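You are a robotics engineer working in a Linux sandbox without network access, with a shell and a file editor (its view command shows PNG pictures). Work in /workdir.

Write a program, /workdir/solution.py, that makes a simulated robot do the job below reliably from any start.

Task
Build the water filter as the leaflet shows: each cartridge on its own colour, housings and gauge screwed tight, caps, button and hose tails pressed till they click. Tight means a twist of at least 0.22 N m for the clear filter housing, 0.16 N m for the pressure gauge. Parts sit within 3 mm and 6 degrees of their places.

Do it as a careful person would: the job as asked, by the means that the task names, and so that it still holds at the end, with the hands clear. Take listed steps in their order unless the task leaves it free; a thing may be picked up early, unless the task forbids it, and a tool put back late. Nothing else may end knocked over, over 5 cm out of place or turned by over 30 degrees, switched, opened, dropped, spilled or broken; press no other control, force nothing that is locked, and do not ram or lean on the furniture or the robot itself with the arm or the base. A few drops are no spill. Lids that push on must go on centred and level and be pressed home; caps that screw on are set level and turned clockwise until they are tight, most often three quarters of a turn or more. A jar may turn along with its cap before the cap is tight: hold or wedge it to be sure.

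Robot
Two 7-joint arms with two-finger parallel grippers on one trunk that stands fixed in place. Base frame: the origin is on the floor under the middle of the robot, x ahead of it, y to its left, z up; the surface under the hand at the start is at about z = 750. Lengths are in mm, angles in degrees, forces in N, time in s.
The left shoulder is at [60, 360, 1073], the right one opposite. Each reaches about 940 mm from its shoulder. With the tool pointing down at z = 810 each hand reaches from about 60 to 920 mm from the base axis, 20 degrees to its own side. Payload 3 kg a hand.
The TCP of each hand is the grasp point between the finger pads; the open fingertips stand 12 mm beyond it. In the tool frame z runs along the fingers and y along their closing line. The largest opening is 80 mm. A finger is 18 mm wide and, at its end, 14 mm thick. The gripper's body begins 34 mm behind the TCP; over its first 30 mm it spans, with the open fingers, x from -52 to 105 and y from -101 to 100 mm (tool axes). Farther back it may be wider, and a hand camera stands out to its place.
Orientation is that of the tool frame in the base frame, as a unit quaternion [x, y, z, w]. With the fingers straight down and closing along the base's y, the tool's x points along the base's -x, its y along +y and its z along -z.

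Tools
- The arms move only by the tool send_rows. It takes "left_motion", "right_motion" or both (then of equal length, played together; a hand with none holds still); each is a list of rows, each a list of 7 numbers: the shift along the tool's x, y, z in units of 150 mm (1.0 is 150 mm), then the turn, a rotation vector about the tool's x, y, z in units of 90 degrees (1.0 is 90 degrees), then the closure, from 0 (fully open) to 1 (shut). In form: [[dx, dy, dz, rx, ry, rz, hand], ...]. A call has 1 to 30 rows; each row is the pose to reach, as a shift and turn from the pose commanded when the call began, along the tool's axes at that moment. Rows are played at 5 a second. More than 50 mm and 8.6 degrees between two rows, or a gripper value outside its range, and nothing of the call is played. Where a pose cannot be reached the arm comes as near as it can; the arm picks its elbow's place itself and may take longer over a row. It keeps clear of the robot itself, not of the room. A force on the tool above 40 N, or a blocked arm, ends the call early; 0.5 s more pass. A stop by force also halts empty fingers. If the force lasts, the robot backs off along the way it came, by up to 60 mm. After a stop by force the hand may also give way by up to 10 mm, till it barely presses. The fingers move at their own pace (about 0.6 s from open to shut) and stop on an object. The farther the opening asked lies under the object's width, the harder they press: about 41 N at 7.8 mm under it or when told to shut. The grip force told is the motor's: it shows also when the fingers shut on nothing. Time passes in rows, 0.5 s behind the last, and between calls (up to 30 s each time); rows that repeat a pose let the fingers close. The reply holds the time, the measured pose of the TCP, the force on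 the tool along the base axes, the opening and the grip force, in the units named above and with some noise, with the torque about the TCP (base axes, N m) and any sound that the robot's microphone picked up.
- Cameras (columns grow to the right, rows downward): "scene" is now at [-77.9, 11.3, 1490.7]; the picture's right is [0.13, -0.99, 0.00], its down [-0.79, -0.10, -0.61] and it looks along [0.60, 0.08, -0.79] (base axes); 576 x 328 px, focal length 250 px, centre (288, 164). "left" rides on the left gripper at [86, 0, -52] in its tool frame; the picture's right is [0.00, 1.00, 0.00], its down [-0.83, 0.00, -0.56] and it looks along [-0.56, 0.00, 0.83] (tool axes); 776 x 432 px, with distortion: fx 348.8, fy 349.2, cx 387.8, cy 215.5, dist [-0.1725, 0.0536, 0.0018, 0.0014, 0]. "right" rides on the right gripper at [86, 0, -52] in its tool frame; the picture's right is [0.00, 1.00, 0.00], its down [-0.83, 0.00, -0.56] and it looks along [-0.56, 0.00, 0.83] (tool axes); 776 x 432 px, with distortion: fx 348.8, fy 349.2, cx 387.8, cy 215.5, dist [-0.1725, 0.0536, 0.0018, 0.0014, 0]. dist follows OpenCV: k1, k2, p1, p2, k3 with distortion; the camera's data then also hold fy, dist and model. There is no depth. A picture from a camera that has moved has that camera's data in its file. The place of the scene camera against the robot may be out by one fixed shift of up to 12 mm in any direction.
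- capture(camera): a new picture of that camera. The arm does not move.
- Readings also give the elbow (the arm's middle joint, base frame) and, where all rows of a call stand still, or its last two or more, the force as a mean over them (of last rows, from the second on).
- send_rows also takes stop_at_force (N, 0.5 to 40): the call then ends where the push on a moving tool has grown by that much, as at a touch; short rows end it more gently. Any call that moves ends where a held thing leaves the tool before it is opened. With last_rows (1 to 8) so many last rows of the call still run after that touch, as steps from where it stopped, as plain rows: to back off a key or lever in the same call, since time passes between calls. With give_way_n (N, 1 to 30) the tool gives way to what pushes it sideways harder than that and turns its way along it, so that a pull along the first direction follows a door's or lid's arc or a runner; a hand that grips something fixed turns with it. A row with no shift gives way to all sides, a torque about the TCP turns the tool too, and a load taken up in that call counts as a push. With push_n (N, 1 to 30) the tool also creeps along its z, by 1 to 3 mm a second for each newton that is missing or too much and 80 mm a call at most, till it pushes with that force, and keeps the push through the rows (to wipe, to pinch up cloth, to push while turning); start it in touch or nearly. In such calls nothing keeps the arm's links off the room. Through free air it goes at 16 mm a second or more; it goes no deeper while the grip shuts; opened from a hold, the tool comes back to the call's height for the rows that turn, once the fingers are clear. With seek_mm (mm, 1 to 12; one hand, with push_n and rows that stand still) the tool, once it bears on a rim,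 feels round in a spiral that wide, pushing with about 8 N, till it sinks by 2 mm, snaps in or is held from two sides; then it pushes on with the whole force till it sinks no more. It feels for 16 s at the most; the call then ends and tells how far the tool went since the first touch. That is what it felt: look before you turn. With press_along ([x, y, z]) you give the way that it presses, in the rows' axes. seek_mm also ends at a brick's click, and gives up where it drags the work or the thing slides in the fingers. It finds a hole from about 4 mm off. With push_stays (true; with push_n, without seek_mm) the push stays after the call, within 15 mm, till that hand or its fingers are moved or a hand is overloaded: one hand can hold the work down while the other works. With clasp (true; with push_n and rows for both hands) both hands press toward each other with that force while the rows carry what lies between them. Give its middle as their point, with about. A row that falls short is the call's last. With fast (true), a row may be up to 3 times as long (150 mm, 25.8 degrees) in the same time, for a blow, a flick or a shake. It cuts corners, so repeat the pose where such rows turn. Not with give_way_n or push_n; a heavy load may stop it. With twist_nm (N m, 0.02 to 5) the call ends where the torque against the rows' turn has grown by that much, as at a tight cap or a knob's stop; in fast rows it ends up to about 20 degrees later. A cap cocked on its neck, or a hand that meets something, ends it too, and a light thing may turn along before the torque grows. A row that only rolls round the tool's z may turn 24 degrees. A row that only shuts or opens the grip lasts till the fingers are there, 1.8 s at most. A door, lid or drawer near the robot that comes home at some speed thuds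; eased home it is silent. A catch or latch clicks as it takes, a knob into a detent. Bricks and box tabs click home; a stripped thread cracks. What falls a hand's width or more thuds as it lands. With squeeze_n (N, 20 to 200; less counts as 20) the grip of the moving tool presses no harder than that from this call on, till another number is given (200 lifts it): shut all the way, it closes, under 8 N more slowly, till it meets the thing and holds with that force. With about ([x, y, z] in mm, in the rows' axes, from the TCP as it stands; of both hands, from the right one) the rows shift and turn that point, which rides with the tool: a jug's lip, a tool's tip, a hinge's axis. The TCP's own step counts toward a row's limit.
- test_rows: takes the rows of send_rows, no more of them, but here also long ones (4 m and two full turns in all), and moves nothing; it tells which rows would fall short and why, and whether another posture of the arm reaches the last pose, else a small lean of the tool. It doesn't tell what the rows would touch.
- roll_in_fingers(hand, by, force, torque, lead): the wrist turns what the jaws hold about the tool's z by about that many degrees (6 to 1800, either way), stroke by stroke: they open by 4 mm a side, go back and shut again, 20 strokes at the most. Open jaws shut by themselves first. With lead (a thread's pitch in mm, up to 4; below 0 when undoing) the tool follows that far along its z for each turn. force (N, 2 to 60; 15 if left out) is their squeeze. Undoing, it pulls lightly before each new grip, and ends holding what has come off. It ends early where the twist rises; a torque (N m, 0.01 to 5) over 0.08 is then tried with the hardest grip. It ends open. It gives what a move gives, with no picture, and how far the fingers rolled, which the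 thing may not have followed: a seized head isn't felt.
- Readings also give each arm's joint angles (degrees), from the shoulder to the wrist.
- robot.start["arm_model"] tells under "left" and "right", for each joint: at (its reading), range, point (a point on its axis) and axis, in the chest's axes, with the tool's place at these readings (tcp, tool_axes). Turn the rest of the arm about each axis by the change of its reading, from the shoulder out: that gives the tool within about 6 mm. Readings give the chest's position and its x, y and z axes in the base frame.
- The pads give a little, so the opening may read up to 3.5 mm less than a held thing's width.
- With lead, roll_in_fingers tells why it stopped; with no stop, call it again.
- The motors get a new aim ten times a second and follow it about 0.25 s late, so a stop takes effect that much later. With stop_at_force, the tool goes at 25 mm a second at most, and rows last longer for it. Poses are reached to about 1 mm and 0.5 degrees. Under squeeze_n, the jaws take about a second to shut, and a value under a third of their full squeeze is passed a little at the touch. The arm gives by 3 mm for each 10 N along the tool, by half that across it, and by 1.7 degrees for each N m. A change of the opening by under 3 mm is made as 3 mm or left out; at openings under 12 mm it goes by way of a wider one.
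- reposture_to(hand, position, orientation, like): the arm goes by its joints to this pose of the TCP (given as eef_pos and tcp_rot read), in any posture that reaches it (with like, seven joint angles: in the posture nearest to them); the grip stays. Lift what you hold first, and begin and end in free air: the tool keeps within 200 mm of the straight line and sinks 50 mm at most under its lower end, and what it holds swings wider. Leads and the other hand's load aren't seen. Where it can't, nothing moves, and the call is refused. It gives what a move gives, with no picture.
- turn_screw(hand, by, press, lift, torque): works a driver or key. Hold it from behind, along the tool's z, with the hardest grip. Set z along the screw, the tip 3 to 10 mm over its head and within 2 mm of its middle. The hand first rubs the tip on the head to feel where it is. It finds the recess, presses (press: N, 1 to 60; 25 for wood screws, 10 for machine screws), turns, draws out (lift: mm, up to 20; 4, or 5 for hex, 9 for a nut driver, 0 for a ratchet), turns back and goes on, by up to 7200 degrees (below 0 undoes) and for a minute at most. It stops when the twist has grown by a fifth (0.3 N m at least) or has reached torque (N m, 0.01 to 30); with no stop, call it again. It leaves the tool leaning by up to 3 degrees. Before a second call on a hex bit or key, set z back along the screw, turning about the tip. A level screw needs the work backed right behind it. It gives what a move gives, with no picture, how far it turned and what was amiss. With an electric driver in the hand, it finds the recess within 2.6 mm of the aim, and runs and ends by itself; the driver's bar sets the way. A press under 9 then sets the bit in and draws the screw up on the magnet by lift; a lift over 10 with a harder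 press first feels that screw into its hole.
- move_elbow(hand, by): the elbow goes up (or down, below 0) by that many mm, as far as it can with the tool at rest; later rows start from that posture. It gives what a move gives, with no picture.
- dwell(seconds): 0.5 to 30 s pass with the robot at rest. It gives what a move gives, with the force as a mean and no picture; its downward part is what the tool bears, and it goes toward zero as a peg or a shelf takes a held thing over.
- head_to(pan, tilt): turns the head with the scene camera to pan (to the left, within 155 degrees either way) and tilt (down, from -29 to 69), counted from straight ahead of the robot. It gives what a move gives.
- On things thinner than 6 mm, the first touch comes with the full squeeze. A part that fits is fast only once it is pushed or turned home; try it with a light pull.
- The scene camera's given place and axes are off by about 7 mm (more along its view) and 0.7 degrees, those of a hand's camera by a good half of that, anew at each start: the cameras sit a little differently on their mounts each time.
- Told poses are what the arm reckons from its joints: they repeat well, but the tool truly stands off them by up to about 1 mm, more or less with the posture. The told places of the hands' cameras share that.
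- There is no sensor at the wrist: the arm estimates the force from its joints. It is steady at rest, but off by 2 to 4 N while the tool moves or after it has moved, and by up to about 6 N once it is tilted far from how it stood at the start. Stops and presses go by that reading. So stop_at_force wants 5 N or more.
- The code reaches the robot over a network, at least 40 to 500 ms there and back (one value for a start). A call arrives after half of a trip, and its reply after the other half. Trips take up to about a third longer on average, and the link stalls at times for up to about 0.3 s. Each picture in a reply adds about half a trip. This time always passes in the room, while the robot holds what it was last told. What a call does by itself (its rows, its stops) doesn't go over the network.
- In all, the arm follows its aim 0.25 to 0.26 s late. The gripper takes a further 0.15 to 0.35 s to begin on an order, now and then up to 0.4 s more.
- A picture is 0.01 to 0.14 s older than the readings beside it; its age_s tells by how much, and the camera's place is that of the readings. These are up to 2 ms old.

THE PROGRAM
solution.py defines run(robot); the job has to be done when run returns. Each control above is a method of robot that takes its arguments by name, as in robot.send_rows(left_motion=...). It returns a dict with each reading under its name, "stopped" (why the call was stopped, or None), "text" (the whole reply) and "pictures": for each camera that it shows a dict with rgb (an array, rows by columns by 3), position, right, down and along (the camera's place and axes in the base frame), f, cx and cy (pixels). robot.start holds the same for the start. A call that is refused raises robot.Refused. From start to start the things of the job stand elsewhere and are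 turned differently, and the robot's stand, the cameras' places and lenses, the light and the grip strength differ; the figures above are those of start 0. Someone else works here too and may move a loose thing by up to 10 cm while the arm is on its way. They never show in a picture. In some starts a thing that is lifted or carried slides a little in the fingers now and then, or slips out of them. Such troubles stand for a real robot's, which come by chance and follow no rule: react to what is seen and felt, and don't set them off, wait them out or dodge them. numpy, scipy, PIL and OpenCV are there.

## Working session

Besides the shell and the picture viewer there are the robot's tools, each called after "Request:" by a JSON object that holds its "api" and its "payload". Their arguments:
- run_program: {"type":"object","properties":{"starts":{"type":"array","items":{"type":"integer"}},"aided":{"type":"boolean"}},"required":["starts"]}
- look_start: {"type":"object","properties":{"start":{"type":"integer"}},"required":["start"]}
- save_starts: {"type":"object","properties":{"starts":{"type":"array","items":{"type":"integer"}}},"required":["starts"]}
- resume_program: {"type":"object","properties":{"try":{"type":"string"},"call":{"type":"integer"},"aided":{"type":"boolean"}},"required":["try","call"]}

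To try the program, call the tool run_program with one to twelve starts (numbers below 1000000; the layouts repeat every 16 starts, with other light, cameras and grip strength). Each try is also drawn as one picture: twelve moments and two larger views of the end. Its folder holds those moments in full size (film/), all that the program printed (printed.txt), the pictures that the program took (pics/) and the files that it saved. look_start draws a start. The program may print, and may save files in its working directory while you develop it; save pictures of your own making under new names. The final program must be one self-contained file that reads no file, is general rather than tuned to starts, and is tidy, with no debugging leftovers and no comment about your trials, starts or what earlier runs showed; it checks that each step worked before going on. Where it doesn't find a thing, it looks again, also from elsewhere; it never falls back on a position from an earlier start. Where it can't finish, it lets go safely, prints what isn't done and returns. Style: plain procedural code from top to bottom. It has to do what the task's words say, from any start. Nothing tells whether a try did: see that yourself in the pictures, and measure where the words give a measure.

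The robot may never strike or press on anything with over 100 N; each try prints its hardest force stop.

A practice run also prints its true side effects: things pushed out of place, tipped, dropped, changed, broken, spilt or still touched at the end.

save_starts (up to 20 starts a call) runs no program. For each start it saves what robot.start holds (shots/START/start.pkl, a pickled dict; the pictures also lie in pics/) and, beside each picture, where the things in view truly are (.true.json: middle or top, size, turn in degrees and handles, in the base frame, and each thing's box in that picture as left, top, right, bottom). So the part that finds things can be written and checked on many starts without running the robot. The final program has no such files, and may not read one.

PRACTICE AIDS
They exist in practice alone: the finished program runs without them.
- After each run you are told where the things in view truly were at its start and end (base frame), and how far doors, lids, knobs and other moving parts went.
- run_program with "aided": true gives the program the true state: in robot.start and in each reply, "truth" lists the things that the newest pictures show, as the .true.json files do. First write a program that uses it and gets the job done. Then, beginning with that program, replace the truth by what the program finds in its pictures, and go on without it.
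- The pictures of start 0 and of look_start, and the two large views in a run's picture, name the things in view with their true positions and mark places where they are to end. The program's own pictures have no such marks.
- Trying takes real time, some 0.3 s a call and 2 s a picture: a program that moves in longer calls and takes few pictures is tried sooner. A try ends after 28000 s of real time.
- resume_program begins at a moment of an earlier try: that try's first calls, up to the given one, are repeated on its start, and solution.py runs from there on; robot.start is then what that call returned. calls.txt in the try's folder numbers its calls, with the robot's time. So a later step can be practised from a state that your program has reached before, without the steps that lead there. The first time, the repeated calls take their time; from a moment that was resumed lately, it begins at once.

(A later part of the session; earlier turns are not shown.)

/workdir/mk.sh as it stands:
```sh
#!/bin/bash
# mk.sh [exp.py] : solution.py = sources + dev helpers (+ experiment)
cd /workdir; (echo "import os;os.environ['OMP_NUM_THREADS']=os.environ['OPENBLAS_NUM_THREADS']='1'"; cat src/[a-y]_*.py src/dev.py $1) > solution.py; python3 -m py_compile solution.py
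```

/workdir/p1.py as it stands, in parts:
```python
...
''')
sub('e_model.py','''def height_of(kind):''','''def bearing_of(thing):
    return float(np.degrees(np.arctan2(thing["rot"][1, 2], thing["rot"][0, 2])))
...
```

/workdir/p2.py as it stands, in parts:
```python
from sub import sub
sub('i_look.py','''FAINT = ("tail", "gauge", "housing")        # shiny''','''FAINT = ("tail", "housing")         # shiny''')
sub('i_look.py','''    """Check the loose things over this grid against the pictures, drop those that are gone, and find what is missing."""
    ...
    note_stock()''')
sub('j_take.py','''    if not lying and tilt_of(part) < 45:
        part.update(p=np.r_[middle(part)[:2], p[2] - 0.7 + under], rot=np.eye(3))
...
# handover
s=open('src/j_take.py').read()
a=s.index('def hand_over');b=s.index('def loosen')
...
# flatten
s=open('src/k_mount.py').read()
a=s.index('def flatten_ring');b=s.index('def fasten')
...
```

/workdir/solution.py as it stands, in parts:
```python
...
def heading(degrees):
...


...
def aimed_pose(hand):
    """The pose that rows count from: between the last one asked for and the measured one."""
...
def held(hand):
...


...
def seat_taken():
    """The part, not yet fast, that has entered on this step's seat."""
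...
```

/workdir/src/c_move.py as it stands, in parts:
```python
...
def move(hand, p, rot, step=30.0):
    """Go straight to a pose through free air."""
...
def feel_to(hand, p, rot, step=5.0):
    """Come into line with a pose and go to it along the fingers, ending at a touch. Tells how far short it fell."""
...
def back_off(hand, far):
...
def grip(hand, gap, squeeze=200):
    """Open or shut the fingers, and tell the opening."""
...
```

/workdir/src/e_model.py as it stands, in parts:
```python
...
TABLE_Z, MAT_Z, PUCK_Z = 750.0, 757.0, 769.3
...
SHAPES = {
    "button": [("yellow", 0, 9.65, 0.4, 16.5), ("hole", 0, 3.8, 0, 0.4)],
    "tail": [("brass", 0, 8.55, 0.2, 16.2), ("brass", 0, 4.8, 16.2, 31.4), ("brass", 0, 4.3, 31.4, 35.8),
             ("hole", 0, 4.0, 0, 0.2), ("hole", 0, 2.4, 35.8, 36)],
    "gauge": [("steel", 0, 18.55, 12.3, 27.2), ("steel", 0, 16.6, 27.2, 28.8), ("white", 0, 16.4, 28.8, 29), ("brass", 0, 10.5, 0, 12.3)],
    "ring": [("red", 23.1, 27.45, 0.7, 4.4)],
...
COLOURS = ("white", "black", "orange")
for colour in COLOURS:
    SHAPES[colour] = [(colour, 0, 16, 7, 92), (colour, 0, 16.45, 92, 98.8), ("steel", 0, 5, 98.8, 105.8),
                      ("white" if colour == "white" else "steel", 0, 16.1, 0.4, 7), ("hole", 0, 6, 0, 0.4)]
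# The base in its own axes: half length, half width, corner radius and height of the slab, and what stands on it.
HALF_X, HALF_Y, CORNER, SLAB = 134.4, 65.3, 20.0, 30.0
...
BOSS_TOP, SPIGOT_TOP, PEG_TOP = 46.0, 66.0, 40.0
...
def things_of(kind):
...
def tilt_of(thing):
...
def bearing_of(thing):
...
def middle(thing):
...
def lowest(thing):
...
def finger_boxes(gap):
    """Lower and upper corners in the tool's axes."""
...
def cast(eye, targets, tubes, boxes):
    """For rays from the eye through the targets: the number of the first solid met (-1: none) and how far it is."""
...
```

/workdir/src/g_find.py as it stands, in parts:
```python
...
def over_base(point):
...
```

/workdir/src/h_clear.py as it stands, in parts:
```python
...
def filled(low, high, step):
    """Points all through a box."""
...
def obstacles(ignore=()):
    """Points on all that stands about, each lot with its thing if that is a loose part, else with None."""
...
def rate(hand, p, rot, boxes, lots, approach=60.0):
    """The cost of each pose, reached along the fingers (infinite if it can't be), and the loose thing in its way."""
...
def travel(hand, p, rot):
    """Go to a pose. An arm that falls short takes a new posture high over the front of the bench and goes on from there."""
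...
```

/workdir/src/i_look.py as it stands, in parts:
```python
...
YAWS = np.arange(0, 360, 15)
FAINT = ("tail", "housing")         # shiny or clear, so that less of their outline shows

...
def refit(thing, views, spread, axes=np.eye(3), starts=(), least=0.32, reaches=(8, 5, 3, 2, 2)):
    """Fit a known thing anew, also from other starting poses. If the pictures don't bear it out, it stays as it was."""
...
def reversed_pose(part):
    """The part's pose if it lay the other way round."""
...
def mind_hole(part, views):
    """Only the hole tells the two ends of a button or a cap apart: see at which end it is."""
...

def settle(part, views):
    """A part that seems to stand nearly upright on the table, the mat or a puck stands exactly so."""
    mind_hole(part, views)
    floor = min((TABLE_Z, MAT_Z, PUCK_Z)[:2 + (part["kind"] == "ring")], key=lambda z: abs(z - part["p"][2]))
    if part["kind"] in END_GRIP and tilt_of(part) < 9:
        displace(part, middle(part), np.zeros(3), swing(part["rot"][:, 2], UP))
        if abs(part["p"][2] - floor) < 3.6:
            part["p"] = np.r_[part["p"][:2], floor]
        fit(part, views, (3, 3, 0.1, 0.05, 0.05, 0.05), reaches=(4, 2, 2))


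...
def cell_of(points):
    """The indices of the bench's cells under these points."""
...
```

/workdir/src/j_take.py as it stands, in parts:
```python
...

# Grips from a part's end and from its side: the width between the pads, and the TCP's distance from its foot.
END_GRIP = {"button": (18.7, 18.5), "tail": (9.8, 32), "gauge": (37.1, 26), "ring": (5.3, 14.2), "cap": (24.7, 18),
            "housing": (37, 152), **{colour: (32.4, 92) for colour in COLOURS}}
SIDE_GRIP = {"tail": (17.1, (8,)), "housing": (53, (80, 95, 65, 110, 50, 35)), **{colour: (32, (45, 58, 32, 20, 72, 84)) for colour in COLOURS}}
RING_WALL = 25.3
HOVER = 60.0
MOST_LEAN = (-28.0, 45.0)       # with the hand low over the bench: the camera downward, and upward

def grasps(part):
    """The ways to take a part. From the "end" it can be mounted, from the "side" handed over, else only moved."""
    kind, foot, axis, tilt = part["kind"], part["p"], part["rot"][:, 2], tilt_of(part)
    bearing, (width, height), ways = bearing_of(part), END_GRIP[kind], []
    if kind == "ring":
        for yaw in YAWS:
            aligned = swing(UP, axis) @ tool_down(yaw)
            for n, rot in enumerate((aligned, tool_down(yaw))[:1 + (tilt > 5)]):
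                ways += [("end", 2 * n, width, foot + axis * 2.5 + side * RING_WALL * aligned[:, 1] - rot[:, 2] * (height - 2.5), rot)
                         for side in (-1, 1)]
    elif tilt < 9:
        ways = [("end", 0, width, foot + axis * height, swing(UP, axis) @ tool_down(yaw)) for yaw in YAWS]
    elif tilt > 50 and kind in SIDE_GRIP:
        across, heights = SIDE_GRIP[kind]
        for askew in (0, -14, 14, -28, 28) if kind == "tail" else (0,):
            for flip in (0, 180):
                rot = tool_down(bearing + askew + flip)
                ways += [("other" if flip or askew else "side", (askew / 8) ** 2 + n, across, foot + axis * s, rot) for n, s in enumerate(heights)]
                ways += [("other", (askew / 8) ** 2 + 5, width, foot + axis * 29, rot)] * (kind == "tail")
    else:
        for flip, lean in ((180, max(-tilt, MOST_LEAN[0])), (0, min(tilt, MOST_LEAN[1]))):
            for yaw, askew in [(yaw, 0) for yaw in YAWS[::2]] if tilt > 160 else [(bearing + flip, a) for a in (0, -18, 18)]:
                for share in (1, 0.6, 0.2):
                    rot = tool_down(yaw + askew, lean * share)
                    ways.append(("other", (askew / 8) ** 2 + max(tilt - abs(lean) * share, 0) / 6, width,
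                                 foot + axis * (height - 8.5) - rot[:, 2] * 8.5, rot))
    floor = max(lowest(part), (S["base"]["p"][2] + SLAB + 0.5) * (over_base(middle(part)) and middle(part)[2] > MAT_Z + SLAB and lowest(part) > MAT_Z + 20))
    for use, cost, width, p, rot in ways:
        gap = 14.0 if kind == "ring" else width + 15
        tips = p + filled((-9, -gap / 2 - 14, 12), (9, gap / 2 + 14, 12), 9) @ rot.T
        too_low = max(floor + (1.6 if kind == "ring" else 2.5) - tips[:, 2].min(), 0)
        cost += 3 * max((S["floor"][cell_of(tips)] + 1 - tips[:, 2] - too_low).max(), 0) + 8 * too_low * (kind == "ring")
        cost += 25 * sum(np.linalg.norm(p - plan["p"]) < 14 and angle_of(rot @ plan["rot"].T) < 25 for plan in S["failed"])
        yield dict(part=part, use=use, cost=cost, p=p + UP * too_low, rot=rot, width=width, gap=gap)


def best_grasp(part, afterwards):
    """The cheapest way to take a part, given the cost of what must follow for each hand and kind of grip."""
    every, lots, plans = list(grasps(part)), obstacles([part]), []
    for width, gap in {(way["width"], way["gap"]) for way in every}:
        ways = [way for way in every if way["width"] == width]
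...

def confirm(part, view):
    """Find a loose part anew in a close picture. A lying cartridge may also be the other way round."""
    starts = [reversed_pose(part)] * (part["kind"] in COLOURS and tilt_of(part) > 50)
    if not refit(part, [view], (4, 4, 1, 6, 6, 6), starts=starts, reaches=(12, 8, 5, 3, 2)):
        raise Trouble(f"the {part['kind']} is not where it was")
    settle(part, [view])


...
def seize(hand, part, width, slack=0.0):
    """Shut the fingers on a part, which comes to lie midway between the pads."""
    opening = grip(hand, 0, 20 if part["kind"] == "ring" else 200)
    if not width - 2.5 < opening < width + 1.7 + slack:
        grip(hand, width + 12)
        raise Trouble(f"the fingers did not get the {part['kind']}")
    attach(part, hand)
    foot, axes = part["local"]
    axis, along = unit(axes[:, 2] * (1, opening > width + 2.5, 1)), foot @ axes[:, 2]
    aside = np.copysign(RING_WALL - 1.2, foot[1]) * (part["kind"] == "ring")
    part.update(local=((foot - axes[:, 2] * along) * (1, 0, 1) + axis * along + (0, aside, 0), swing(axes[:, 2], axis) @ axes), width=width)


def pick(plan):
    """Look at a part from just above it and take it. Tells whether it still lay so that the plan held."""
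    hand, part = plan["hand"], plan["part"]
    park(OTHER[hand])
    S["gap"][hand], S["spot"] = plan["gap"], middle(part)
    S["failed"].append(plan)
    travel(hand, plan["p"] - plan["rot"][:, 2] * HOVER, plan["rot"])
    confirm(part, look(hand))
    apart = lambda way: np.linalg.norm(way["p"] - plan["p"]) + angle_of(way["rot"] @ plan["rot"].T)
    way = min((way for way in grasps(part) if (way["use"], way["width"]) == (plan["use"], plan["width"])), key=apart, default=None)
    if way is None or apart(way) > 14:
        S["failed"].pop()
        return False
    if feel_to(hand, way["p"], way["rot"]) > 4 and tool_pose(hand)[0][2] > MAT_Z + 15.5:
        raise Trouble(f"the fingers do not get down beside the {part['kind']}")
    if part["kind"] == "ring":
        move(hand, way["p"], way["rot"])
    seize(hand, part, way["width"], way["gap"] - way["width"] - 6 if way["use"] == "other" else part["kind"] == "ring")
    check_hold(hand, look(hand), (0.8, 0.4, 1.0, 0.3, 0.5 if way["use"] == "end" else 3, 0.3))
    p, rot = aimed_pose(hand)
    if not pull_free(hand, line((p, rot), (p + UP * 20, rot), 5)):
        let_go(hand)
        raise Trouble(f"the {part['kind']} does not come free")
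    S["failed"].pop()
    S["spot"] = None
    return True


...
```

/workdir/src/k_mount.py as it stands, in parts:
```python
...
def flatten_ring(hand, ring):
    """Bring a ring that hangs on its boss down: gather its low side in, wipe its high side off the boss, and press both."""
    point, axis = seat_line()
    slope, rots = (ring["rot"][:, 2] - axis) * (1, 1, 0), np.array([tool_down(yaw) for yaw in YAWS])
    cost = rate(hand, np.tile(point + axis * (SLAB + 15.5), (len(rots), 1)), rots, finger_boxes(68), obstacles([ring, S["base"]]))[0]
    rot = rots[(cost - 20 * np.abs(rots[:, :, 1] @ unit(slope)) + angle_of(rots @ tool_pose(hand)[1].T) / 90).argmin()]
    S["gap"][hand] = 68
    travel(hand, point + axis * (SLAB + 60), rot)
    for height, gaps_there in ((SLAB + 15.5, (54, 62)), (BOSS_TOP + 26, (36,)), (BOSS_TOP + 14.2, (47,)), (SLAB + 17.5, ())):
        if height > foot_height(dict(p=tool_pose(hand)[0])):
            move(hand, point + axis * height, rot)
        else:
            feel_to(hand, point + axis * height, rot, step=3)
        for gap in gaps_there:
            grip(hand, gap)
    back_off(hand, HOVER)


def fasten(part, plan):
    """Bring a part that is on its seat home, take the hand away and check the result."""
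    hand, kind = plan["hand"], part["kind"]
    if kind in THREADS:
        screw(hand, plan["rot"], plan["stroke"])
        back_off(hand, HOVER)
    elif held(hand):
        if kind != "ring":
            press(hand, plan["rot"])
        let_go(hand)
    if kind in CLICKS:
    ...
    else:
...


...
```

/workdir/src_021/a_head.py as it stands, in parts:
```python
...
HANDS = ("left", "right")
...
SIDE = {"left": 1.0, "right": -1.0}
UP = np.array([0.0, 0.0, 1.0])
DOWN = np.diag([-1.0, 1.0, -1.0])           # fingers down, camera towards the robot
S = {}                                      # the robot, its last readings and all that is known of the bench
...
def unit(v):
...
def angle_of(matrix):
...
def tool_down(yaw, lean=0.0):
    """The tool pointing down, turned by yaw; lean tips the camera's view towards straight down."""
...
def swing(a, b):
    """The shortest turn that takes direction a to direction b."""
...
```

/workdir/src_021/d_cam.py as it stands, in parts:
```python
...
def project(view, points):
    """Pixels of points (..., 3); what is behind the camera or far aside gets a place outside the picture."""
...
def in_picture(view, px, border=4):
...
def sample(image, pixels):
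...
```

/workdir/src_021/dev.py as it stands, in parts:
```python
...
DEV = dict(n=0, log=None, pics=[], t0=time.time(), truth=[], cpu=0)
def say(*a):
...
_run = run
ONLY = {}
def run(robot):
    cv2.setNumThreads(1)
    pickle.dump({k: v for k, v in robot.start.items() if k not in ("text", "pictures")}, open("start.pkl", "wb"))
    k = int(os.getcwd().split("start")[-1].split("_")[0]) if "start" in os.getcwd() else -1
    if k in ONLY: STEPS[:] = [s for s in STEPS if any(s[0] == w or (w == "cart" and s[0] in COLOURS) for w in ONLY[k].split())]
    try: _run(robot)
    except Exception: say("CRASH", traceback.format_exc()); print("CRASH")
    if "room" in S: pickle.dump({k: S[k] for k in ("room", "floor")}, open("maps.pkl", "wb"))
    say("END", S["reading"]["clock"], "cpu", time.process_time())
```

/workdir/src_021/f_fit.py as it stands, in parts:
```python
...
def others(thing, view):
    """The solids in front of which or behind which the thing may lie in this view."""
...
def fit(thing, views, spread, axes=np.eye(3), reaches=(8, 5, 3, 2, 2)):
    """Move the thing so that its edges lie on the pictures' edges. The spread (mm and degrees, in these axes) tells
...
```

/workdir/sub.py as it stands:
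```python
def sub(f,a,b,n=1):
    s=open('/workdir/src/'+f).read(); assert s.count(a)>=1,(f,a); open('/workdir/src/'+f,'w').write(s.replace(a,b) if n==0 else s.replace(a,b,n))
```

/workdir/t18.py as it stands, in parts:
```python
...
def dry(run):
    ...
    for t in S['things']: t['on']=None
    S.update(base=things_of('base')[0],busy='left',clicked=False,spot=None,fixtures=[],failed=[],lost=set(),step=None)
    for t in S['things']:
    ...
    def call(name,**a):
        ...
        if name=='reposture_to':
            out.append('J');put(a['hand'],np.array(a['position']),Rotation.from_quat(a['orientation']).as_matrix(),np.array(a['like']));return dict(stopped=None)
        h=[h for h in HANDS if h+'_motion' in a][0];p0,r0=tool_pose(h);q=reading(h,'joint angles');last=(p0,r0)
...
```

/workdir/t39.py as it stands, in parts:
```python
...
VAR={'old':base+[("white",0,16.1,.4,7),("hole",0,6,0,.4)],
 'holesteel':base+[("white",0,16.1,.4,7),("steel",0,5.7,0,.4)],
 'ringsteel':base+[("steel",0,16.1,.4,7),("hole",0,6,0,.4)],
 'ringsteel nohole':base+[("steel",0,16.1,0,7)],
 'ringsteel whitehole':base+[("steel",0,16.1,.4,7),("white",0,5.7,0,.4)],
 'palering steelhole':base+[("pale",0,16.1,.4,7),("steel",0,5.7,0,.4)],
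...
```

```bash
cd /workdir; cat > p3.py <<'EOF'
from sub import sub
sub('i_look.py','''def settle(part, views):
    """A part that seems to stand nearly upright on the table, the mat or a puck stands exactly so."""
    mind_hole(part, views)
''','''def mind_pin(part, views):
    """Only the pin tells the two ends of the white cartridge apart: see, over all looks so far, at which end it stands out."""
    vote = part.get("pin", 0.0)
    for view, end in [(view, end) for view in views for end in (-1, 1)]:
        axis = part["rot"][:, 2] * end
        face = part["p"] + (part["rot"][:, 2] + axis) * 49.5
        far, sight_line = np.linalg.norm(view["eye"] - face), unit(view["eye"] - face)
        points = face + np.linspace(3, 6.5, 8)[:, None, None] * axis + np.multiply.outer((-8.5, 0, 8.5), unit(np.cross(axis, sight_line)))
        px = project(view, points)
        if -0.2 < sight_line @ axis < 0.5 and in_picture(view, px).all():
            if (cast(view["eye"], points[3], *others(part, view))[1] > far - 10).all():
                rgb = sample(view["smooth"], px)
                contrast = np.linalg.norm(rgb[:, ::2] - rgb[:, 1:2], axis=-1).min(1) / (np.linalg.norm(rgb[:, 1], axis=-1) + 20)
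                vote += end * (min(np.percentile(contrast, 35), 0.3) - 0.14)
    if vote < 0:
        part["p"], part["rot"] = reversed_pose(part)
    part["pin"] = abs(vote)


def settle(part, views):
    """See which way round a part is. If it seems nearly upright on the table, the mat or a puck, it stands exactly so."""
    (mind_pin if part["kind"] == "white" and tilt_of(part) > 50 else mind_hole)(part, views)
''')
sub('j_take.py','''    """Find a loose part anew in a close picture. A lying cartridge may also be the other way round."""
    starts = [reversed_pose(part)] * (part["kind"] in COLOURS and tilt_of(part) > 50)
    if not refit(part, [view], (4, 4, 1, 6, 6, 6), starts=starts, reaches=(12, 8, 5, 3, 2)):''','''    """Find a loose part anew in a close picture."""
    if not refit(part, [view], (4, 4, 1, 6, 6, 6), reaches=(12, 8, 5, 3, 2)):''')
sub('e_model.py','''    SHAPES[colour] = [(colour, 0, 16, 7, 92), (colour, 0, 16.45, 92, 98.8), ("steel", 0, 5, 98.8, 105.8),
                      ("white" if colour == "white" else "steel", 0, 16.1, 0.4, 7), ("hole", 0, 6, 0, 0.4)]''','''    collar, socket = ("white", "steel") if colour == "white" else ("steel", "hole")
    SHAPES[colour] = [(colour, 0, 16, 7, 92), (colour, 0, 16.45, 92, 98.8), ("steel", 0, 5, 98.8, 105.8),
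                      (collar, 0, 16.1, 0.4, 7), (socket, 0, 5.8, 0, 0.4)]''')
s=open('src/j_take.py').read()
a=s.index('def grasps');b=s.index('def confirm')
s=s[:a]+'''def grasps(part):
    """The ways to take a part. From the "end" it can be mounted, from the "side" handed over, else only moved."""
    kind, foot, axis, tilt = part["kind"], part["p"], part["rot"][:, 2], tilt_of(part)
    bearing, (width, height), ways = bearing_of(part), END_GRIP[kind], []
    if kind == "ring":
        for yaw in YAWS:
            aligned = swing(UP, axis) @ tool_down(yaw)
            for n, rot in enumerate((aligned, tool_down(yaw))[:1 + (tilt > 5)]):
                ways += [("end", 2 * n, width, 14, foot + axis * 2.5 + side * RING_WALL * aligned[:, 1] - rot[:, 2] * (height - 2.5), rot)
                         for side in (-1, 1)]
    elif tilt < 9:
        ways = [("end", 0, width, width + 15, foot + axis * height, swing(UP, axis) @ tool_down(yaw)) for yaw in YAWS]
    elif tilt > 50 and kind in SIDE_GRIP:
        across, heights, skews = SIDE_GRIP[kind]
        for askew in {sign * skew for skew in skews for sign in (-1, 1)}:
            slant = np.radians(abs(askew))
            gap = max(across + 15, across / np.cos(slant) + 18 * np.tan(slant) + 7)
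            for flip in (0, 180):
                rot, use = tool_down(bearing + askew + flip), "other" if flip or askew else "side"
                ways += [(use, (askew / 8) ** 2 + n, across, gap, foot + axis * s, rot) for n, s in enumerate(heights)]
                ways += [("other", (askew / 8) ** 2 + 5, width, width + 15, foot + axis * 29, rot)] * (kind == "tail")
    else:
        for flip, lean in ((180, max(-tilt, MOST_LEAN[0])), (0, min(tilt, MOST_LEAN[1]))):
            for yaw, askew in [(yaw, 0) for yaw in YAWS[::2]] if tilt > 160 else [(bearing + flip, a) for a in (0, -18, 18)]:
                for share in (1, 0.6, 0.2):
                    rot = tool_down(yaw + askew, lean * share)
                    ways.append(("other", (askew / 8) ** 2 + max(tilt - abs(lean) * share, 0) / 6, width, width + 15,
                                 foot + axis * (height - 8.5) - rot[:, 2] * 8.5, rot))
    on_slab = over_base(middle(part)) and middle(part)[2] > MAT_Z + SLAB and lowest(part) > MAT_Z + 20
    floor = max(lowest(part), (S["base"]["p"][2] + SLAB + 0.5) * on_slab)
    for use, cost, width, gap, p, rot in ways:
        tips = p + filled((-9, -gap / 2 - 14, 12), (9, gap / 2 + 14, 12), 9) @ rot.T
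        too_low = max(floor + (1.6 if kind == "ring" else 2.5) - tips[:, 2].min(), 0)
        cost += 3 * max((S["floor"][cell_of(tips)] + 1 - tips[:, 2] - too_low).max(), 0) + 8 * too_low * (kind == "ring")
        cost += 25 * sum(np.linalg.norm(p - plan["p"]) < 14 and angle_of(rot @ plan["rot"].T) < 25 for plan in S["failed"])
        yield dict(part=part, use=use, cost=cost, p=p + UP * too_low, rot=rot, width=width, gap=gap)


def best_grasp(part, afterwards):
    """The cheapest way to take a part, given the cost of what must follow for each hand and kind of grip."""
    every, lots, plans = list(grasps(part)), obstacles([part]), []
    for width, gap in {(way["width"], way["gap"]) for way in every}:
        ways = [way for way in every if (way["width"], way["gap"]) == (width, gap)]
        p, rot = (np.array([way[key] for way in ways]) for key in ("p", "rot"))
        for hand in HANDS:
            cost, blocker = rate(hand, p, rot, finger_boxes(gap) + finger_boxes(width), lots)
            cost += 1.0 * (hand != S["busy"]) + angle_of(rot @ DOWN.T) / 120 + np.maximum(-SIDE[hand] * p[:, 1], 0) / 60
            plans += [dict(way, hand=hand, blocker=thing, cost=way["cost"] + more + afterwards.get((hand, way["use"]), 0))
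                      for way, more, thing in zip(ways, cost, blocker)]
    return min(plans, key=lambda plan: plan["cost"])


'''+s[b:]
open('src/j_take.py','w').write(s)
sub('j_take.py','''# Grips from a part's end and from its side: the width between the pads, and the TCP's distance from its foot.
''','''# Grips from a part's end and from its side: the width between the pads, the TCP's distance from its foot, and how far askew.
''')
sub('j_take.py','''SIDE_GRIP = {"tail": (17.1, (8,)), "housing": (53, (80, 95, 65, 110, 50, 35)), **{colour: (32, (45, 58, 32, 20, 72, 84)) for colour in COLOURS}}''',
'''SIDE_GRIP = {"tail": (17.1, (8,), (0, 14, 28)), "housing": (53, (80, 95, 65, 110, 50, 35), (0, 18, 30)),
             **{colour: (32, (45, 58, 32, 72, 20, 84), (0, 22, 45)) for colour in COLOURS}}''')
sub('j_take.py','''    way = min((way for way in grasps(part) if (way["use"], way["width"]) == (plan["use"], plan["width"])), key=apart, default=None)''',
'''    way = min((way for way in grasps(part) if all(way[key] == plan[key] for key in ("use", "width", "gap"))), key=apart, default=None)''')
EOF
python3 p3.py; python3 - <<'EOF'
import numpy as np
for w,sk in ((17.1,(14,28)),(53,(18,30)),(32,(22,45))):
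    for a in sk:
        s=np.radians(a); print(w,a,max(w+15,w/np.cos(s)+18*np.tan(s)+7))
EOF
cat > t41.py <<'EOF'
from t39 import *
SHAPES['white']=VAR['holesteel']
for tag,V,st in D:
    r=[]
    for flip in (0,1):
        S.update(copy.deepcopy(st)); g=things_of('white')[0]; a=g['rot'][:,2].copy()
        if flip: g['p'],g['rot']=reversed_pose(g)
        fit(g,V,(4,4,1,6,6,6),reaches=(12,8,5,3,2)); settle(g,V); r.append((round(g['rot'][:,2]@a),round(g['pin'],2),round(g['score'],2)))
    print(tag,r)
EOF
python3 t41.py
```

```text
17.1 14 32.1
17.1 28 35.937717636689186
53 18 68.57605241682047
53 30 78.59143337951359
32 22 48.78558383071549
32 45 70.25483399593904
148:38 [(1, np.float32(0.13), 0.55), (1, np.float32(0.12), 0.49)]
148:41 [(1, np.float32(0.08), 0.56), (1, np.float32(0.07), 0.59)]
148:survey [(1, np.float32(0.37), 0.75), (1, np.float32(0.36), 0.75)]
154:38 [(1, 0.16, 0.49), (1, 0.16, 0.44)]
154:41 [(1, np.float32(0.11), 0.33), (1, np.float32(0.1), 0.38)]
154:survey [(1, np.float32(0.45), 0.72), (1, np.float32(0.46), 0.73)]
180:290 [(1, np.float32(0.15), 0.51), (1, 0.16, 0.48)]
180:293 [(1, np.float32(0.08), 0.44), (1, np.float32(0.08), 0.48)]
180:survey [(1, np.float32(0.41), 0.69), (1, np.float32(0.41), 0.69)]
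180:296 [(1, np.float32(0.14), 0.44), (1, np.float32(0.15), 0.42)]
180:299 [(1, np.float32(0.05), 0.41), (1, np.float32(0.06), 0.44)]
180:335 [(1, np.float32(0.05), 0.41), (1, np.float32(0.05), 0.45)]
```

```bash
cd /workdir; cat > p4.py <<'EOF'
from sub import sub
s=open('src/k_mount.py').read()
a=s.index('''    S["gap"][hand] = 68''');b=s.index('def fasten')
s=s[:a]+'''    S["gap"][hand], at = 68, lambda height: (point + axis * height, rot)
    travel(hand, *at(SLAB + 60))
    feel_to(hand, *at(SLAB + 15.5), step=3)
    grip(hand, 54)
    grip(hand, 62)
    move(hand, *at(BOSS_TOP + 26))
    grip(hand, 36)
    feel_to(hand, *at(BOSS_TOP + 14.2), step=3)
    grip(hand, 47)
    feel_to(hand, *at(SLAB + 17.5), step=3)
    back_off(hand, HOVER)


'''+s[b:]
open('src/k_mount.py','w').write(s)
sub('i_look.py','''FAINT = ("tail", "housing")         # shiny or clear, so''','''FAINT = ("tail", "housing", "white")        # shiny, clear or shaded, so''')
sub('j_take.py','''    foot, axes = part["local"]
    axis, along = unit(axes[:, 2] * (1, opening > width + 2.5, 1)), foot @ axes[:, 2]
''','''    (foot, axes), askew = part["local"], max(opening - width - 1.5, 0) / 22
    axis, along = unit(np.clip(axes[:, 2], (-1, -askew, -1), (1, askew, 1))), foot @ axes[:, 2]
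''')
s=open('t18.py').read()
s=s.replace("fixtures=[],failed","fixtures=[],shelf=740.,failed").replace("return dict(stopped=None)","R['stopped']=None;return dict(stopped=None)")
open('t18.py','w').write(s)
EOF
python3 p4.py; ./mk.sh; time python3 t18.py 96 97 98 100 102 103 109 111 51 53 56 57 58 59 60 62
```

```text
1 button:Le3 tail:Ls7 tail:Lo53* tail:Rs7 J gauge:Re5 stroke135 ring:Re7 ring:Re7 ring:Re8 white:Le1 black:Le0 orange:Le1 cap:Re1 J cap:Re0 cap:Ro45* cap:Re1 housing:Ls10 J stroke135 housing:Ls10 stroke135 housing:Rs19 stroke135 {'rows': 2423, 'calls': 235} cpu 37
0 housing:Rs11* button:Re7 tail:Rs20 tail:Ro45* tail:Ls9 gauge:Ro61* gauge:Re9 stroke75 ring:Re7 ring:Re7 ring:Re11 white:Le6 J black:Le0 orange:Le0 cap:Re1 J cap:Re2 cap:Re7 housing:Le4 J stroke135 housing:Ls10 stroke135 housing:Rs11 stroke135 {'rows': 2545, 'calls': 246} cpu 38
2 button:Le8 tail:Ls8 tail:Rs11 gauge:Le9 stroke135 ring:Re8 J ring:Re8 ring:Le12 J white:Le0 black:Le0 orange:Le0 cap:Re1 J cap:Re1 cap:Lo56* J cap:Le3 housing:Rs12 J stroke135 housing:Ls13 stroke135 housing:Ls10 stroke135 {'rows': 2328, 'calls': 225} cpu 35
4 button:Re14 tail:Lo59* J tail:Rs11 orange:Le0* tail:Ro61* J tail:Ls8 gauge:Re5 stroke135 ring:Re7 ring:Re7 ring:Re10 white:Ls8 J black:Lo61* J black:Ls10 orange:Re0 cap:Re0 cap:Re0 cap:Re6 housing:Rs13 stroke135 housing:Ls14 stroke135 housing:Ls17 J stroke135 {'rows': 2888, 'calls': 275} cpu 49
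6 button:Lo44* button:Re1 tail:Ls11 J white:Le2* J tail:Ls9 gauge:Le5 stroke135 ring:Le11 ring:Re8 ring:Re7 white:Le1 J black:Le0 orange:Le0 cap:Le0 cap:Re1 cap:Re1 housing:Le4 stroke135 housing:Rs14 J stroke135 housing:Ls14 stroke135 {'rows': 2324, 'calls': 227} cpu 34
7 housing:Ls7* button:Lo53* button:Le3 tail:Ro53* J tail:Rs9 tail:Lo83* tail:Ls12 gauge:Re3 stroke135 ring:Re7 ring:Re7 ring:Le13 J white:Le0 black:Le0 orange:Le0 cap:Re1 J cap:Re2 cap:Re4 housing:Re4 stroke135 housing:Ls19 J stroke135 housing:Ls20 stroke135 {'rows': 2636, 'calls': 253} cpu 40
13 button:Le4 tail:Rs12 J housing:Rs10* tail:Rs21 gauge:Le7 stroke135 ring:Re8 J ring:Re10 ring:Le13 J white:Re5 J black:Ls7 J orange:Le3 cap:Re1 J cap:Re3 cap:Le8 J housing:Le3 stroke135 housing:Rs12 J stroke135 housing:Ls14 stroke135 {'rows': 2599, 'calls': 242} cpu 38
15 button:Re1 tail:Ls10 J housing:Rs12* housing:Le2* tail:Ls8 gauge:Re7 stroke135 ring:Re7 ring:Re8 ring:Re14 white:Re0 black:Le1 J orange:Le0 cap:Re1 J cap:Re1 cap:Le5 J housing:Le3 stroke135 housing:Le3 stroke135 housing:Ls11 stroke135 {'rows': 2268, 'calls': 222} cpu 34
3 button:Re12 tail:Ro57* tail:Rs7 orange:Le1* tail:Lo48* tail:Rs6 gauge:Le6 stroke135 ring:Re8 J ring:Re7 ring:Re12 white:Le1 J black:Le0 orange:Le0 cap:Re1 J cap:Re1 cap:Le4 J housing:Ls10 stroke135 housing:Ls10 J stroke135 housing:Ls21 J stroke135 {'rows': 2575, 'calls': 247} cpu 41
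5 button:Le0 tail:Rs13 J tail:Ro54* tail:Rs6 gauge:Le6 stroke135 ring:Re8 J ring:Re9 ring:Le12 J white:Le2 black:Le0 orange:Re6 J cap:Re0 cap:Le3 J cap:Ro46* J cap:Re0 housing:Ls15 J stroke135 housing:Ls20 J stroke135 housing:Rs15 stroke135 {'rows': 2536, 'calls': 242} cpu 42
8 button:Le1 tail:Rs31 J white:Le2* tail:Ls6 black:Le1* gauge:Le8 stroke135 ring:Re8 J ring:Re7 ring:Re11 white:Le1 J black:Le0 orange:Le8 cap:Re1 J cap:Re10 cap:Lo45* J cap:Le2 housing:Ls10 stroke135 housing:Ls10 J stroke135 housing:Rs13 stroke135 {'rows': 2526, 'calls': 247} cpu 43
9 white:Re5* button:Re4 housing:Le1* J tail:Ls9 orange:Re5* tail:Rs21 gauge:Le6 stroke135 ring:Re8 J ring:Re7 ring:Re10 white:Re0 black:Le1 J orange:Re1 J cap:Re0 cap:Re0 cap:Ro43* cap:Re1 housing:Le4 J stroke135 housing:Ls17 stroke135 housing:Ls24 J stroke135 {'rows': 2522, 'calls': 248} cpu 43
10 button:Le3 tail:Ls12 tail:Rs23 gauge:Re6 J stroke135 ring:Re8 ring:Re7 ring:Re7 white:Ls8 J black:Le1 J orange:Le0 cap:Le0 cap:Re1 J cap:Ro42* cap:Re0 housing:Rs27 stroke135 housing:Ls9 stroke135 housing:Ls10 stroke135 {'rows': 2374, 'calls': 232} cpu 37
11 button:Le3 tail:Lo48* tail:Ls7 tail:Lo61* tail:Ls9 gauge:Re4 stroke135 ring:Re7 ring:Re7 ring:Re12 white:Re2 black:Le1 J orange:Le0 cap:Re1 J cap:Re1 cap:Le4 J housing:Ls10 stroke135 housing:Rs13 stroke135 housing:Ls15 stroke135 {'rows': 2331, 'calls': 229} cpu 37
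12 button:Ro64* button:Re11 tail:Rs15 orange:Le1* tail:Lo51* tail:Rs10 gauge:Le7 stroke135 ring:Re8 J ring:Re7 ring:Re11 white:Le1 J black:Le0 orange:Le0 cap:Re1 J cap:Re4 cap:Le4 J housing:Ls11 stroke135 housing:Rs10 stroke135 housing:Ls15 stroke135 {'rows': 2533, 'calls': 245} cpu 40
14 button:Le0 tail:Rs9 J tail:Lo52* tail:Ls7 gauge:Re21 stroke135 ring:Re7 ring:Re9 ring:Le12 J white:Le3 black:Le0 orange:Re5 J cap:Re0 cap:Le4 J cap:Lo62* cap:Le2 housing:Ls12 stroke135 housing:Ls14 J stroke135 housing:Rs15 stroke135 {'rows': 2355, 'calls': 232} cpu 35
real	5m39.459s
user	10m58.344s
sys	0m2.740s
```

```bash
cd /workdir
python3 - <<'EOF'
from sub import sub
sub('dev.py','''ONLY = {}
''','''ONLY = {}
HANG = (194, 199)
_let_go = let_go
def let_go(hand):
    if DEV.get("hang") and held(hand)["kind"] == "ring" and S["step"][0] == "ring" and seat_taken():
        DEV["hang"] += 1; p, rot = aimed_pose(hand)
        move(hand, p + UP * 2.5, rot); move(hand, p + UP * 2.5 + rot @ heading(DEV["hang"] * 100.0) * (3.0 + DEV["hang"] % 3), rot); say("HANG")
    _let_go(hand)
''')
sub('dev.py','''    if k in ONLY:''','''    DEV["hang"] = int(k in HANG)
    if k in ONLY:''')
EOF
./mk.sh; grep -n "^def run\|^_run" solution.py
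```

```text
1837:def run(robot):
1893:_run = run
1902:def run(robot):
```

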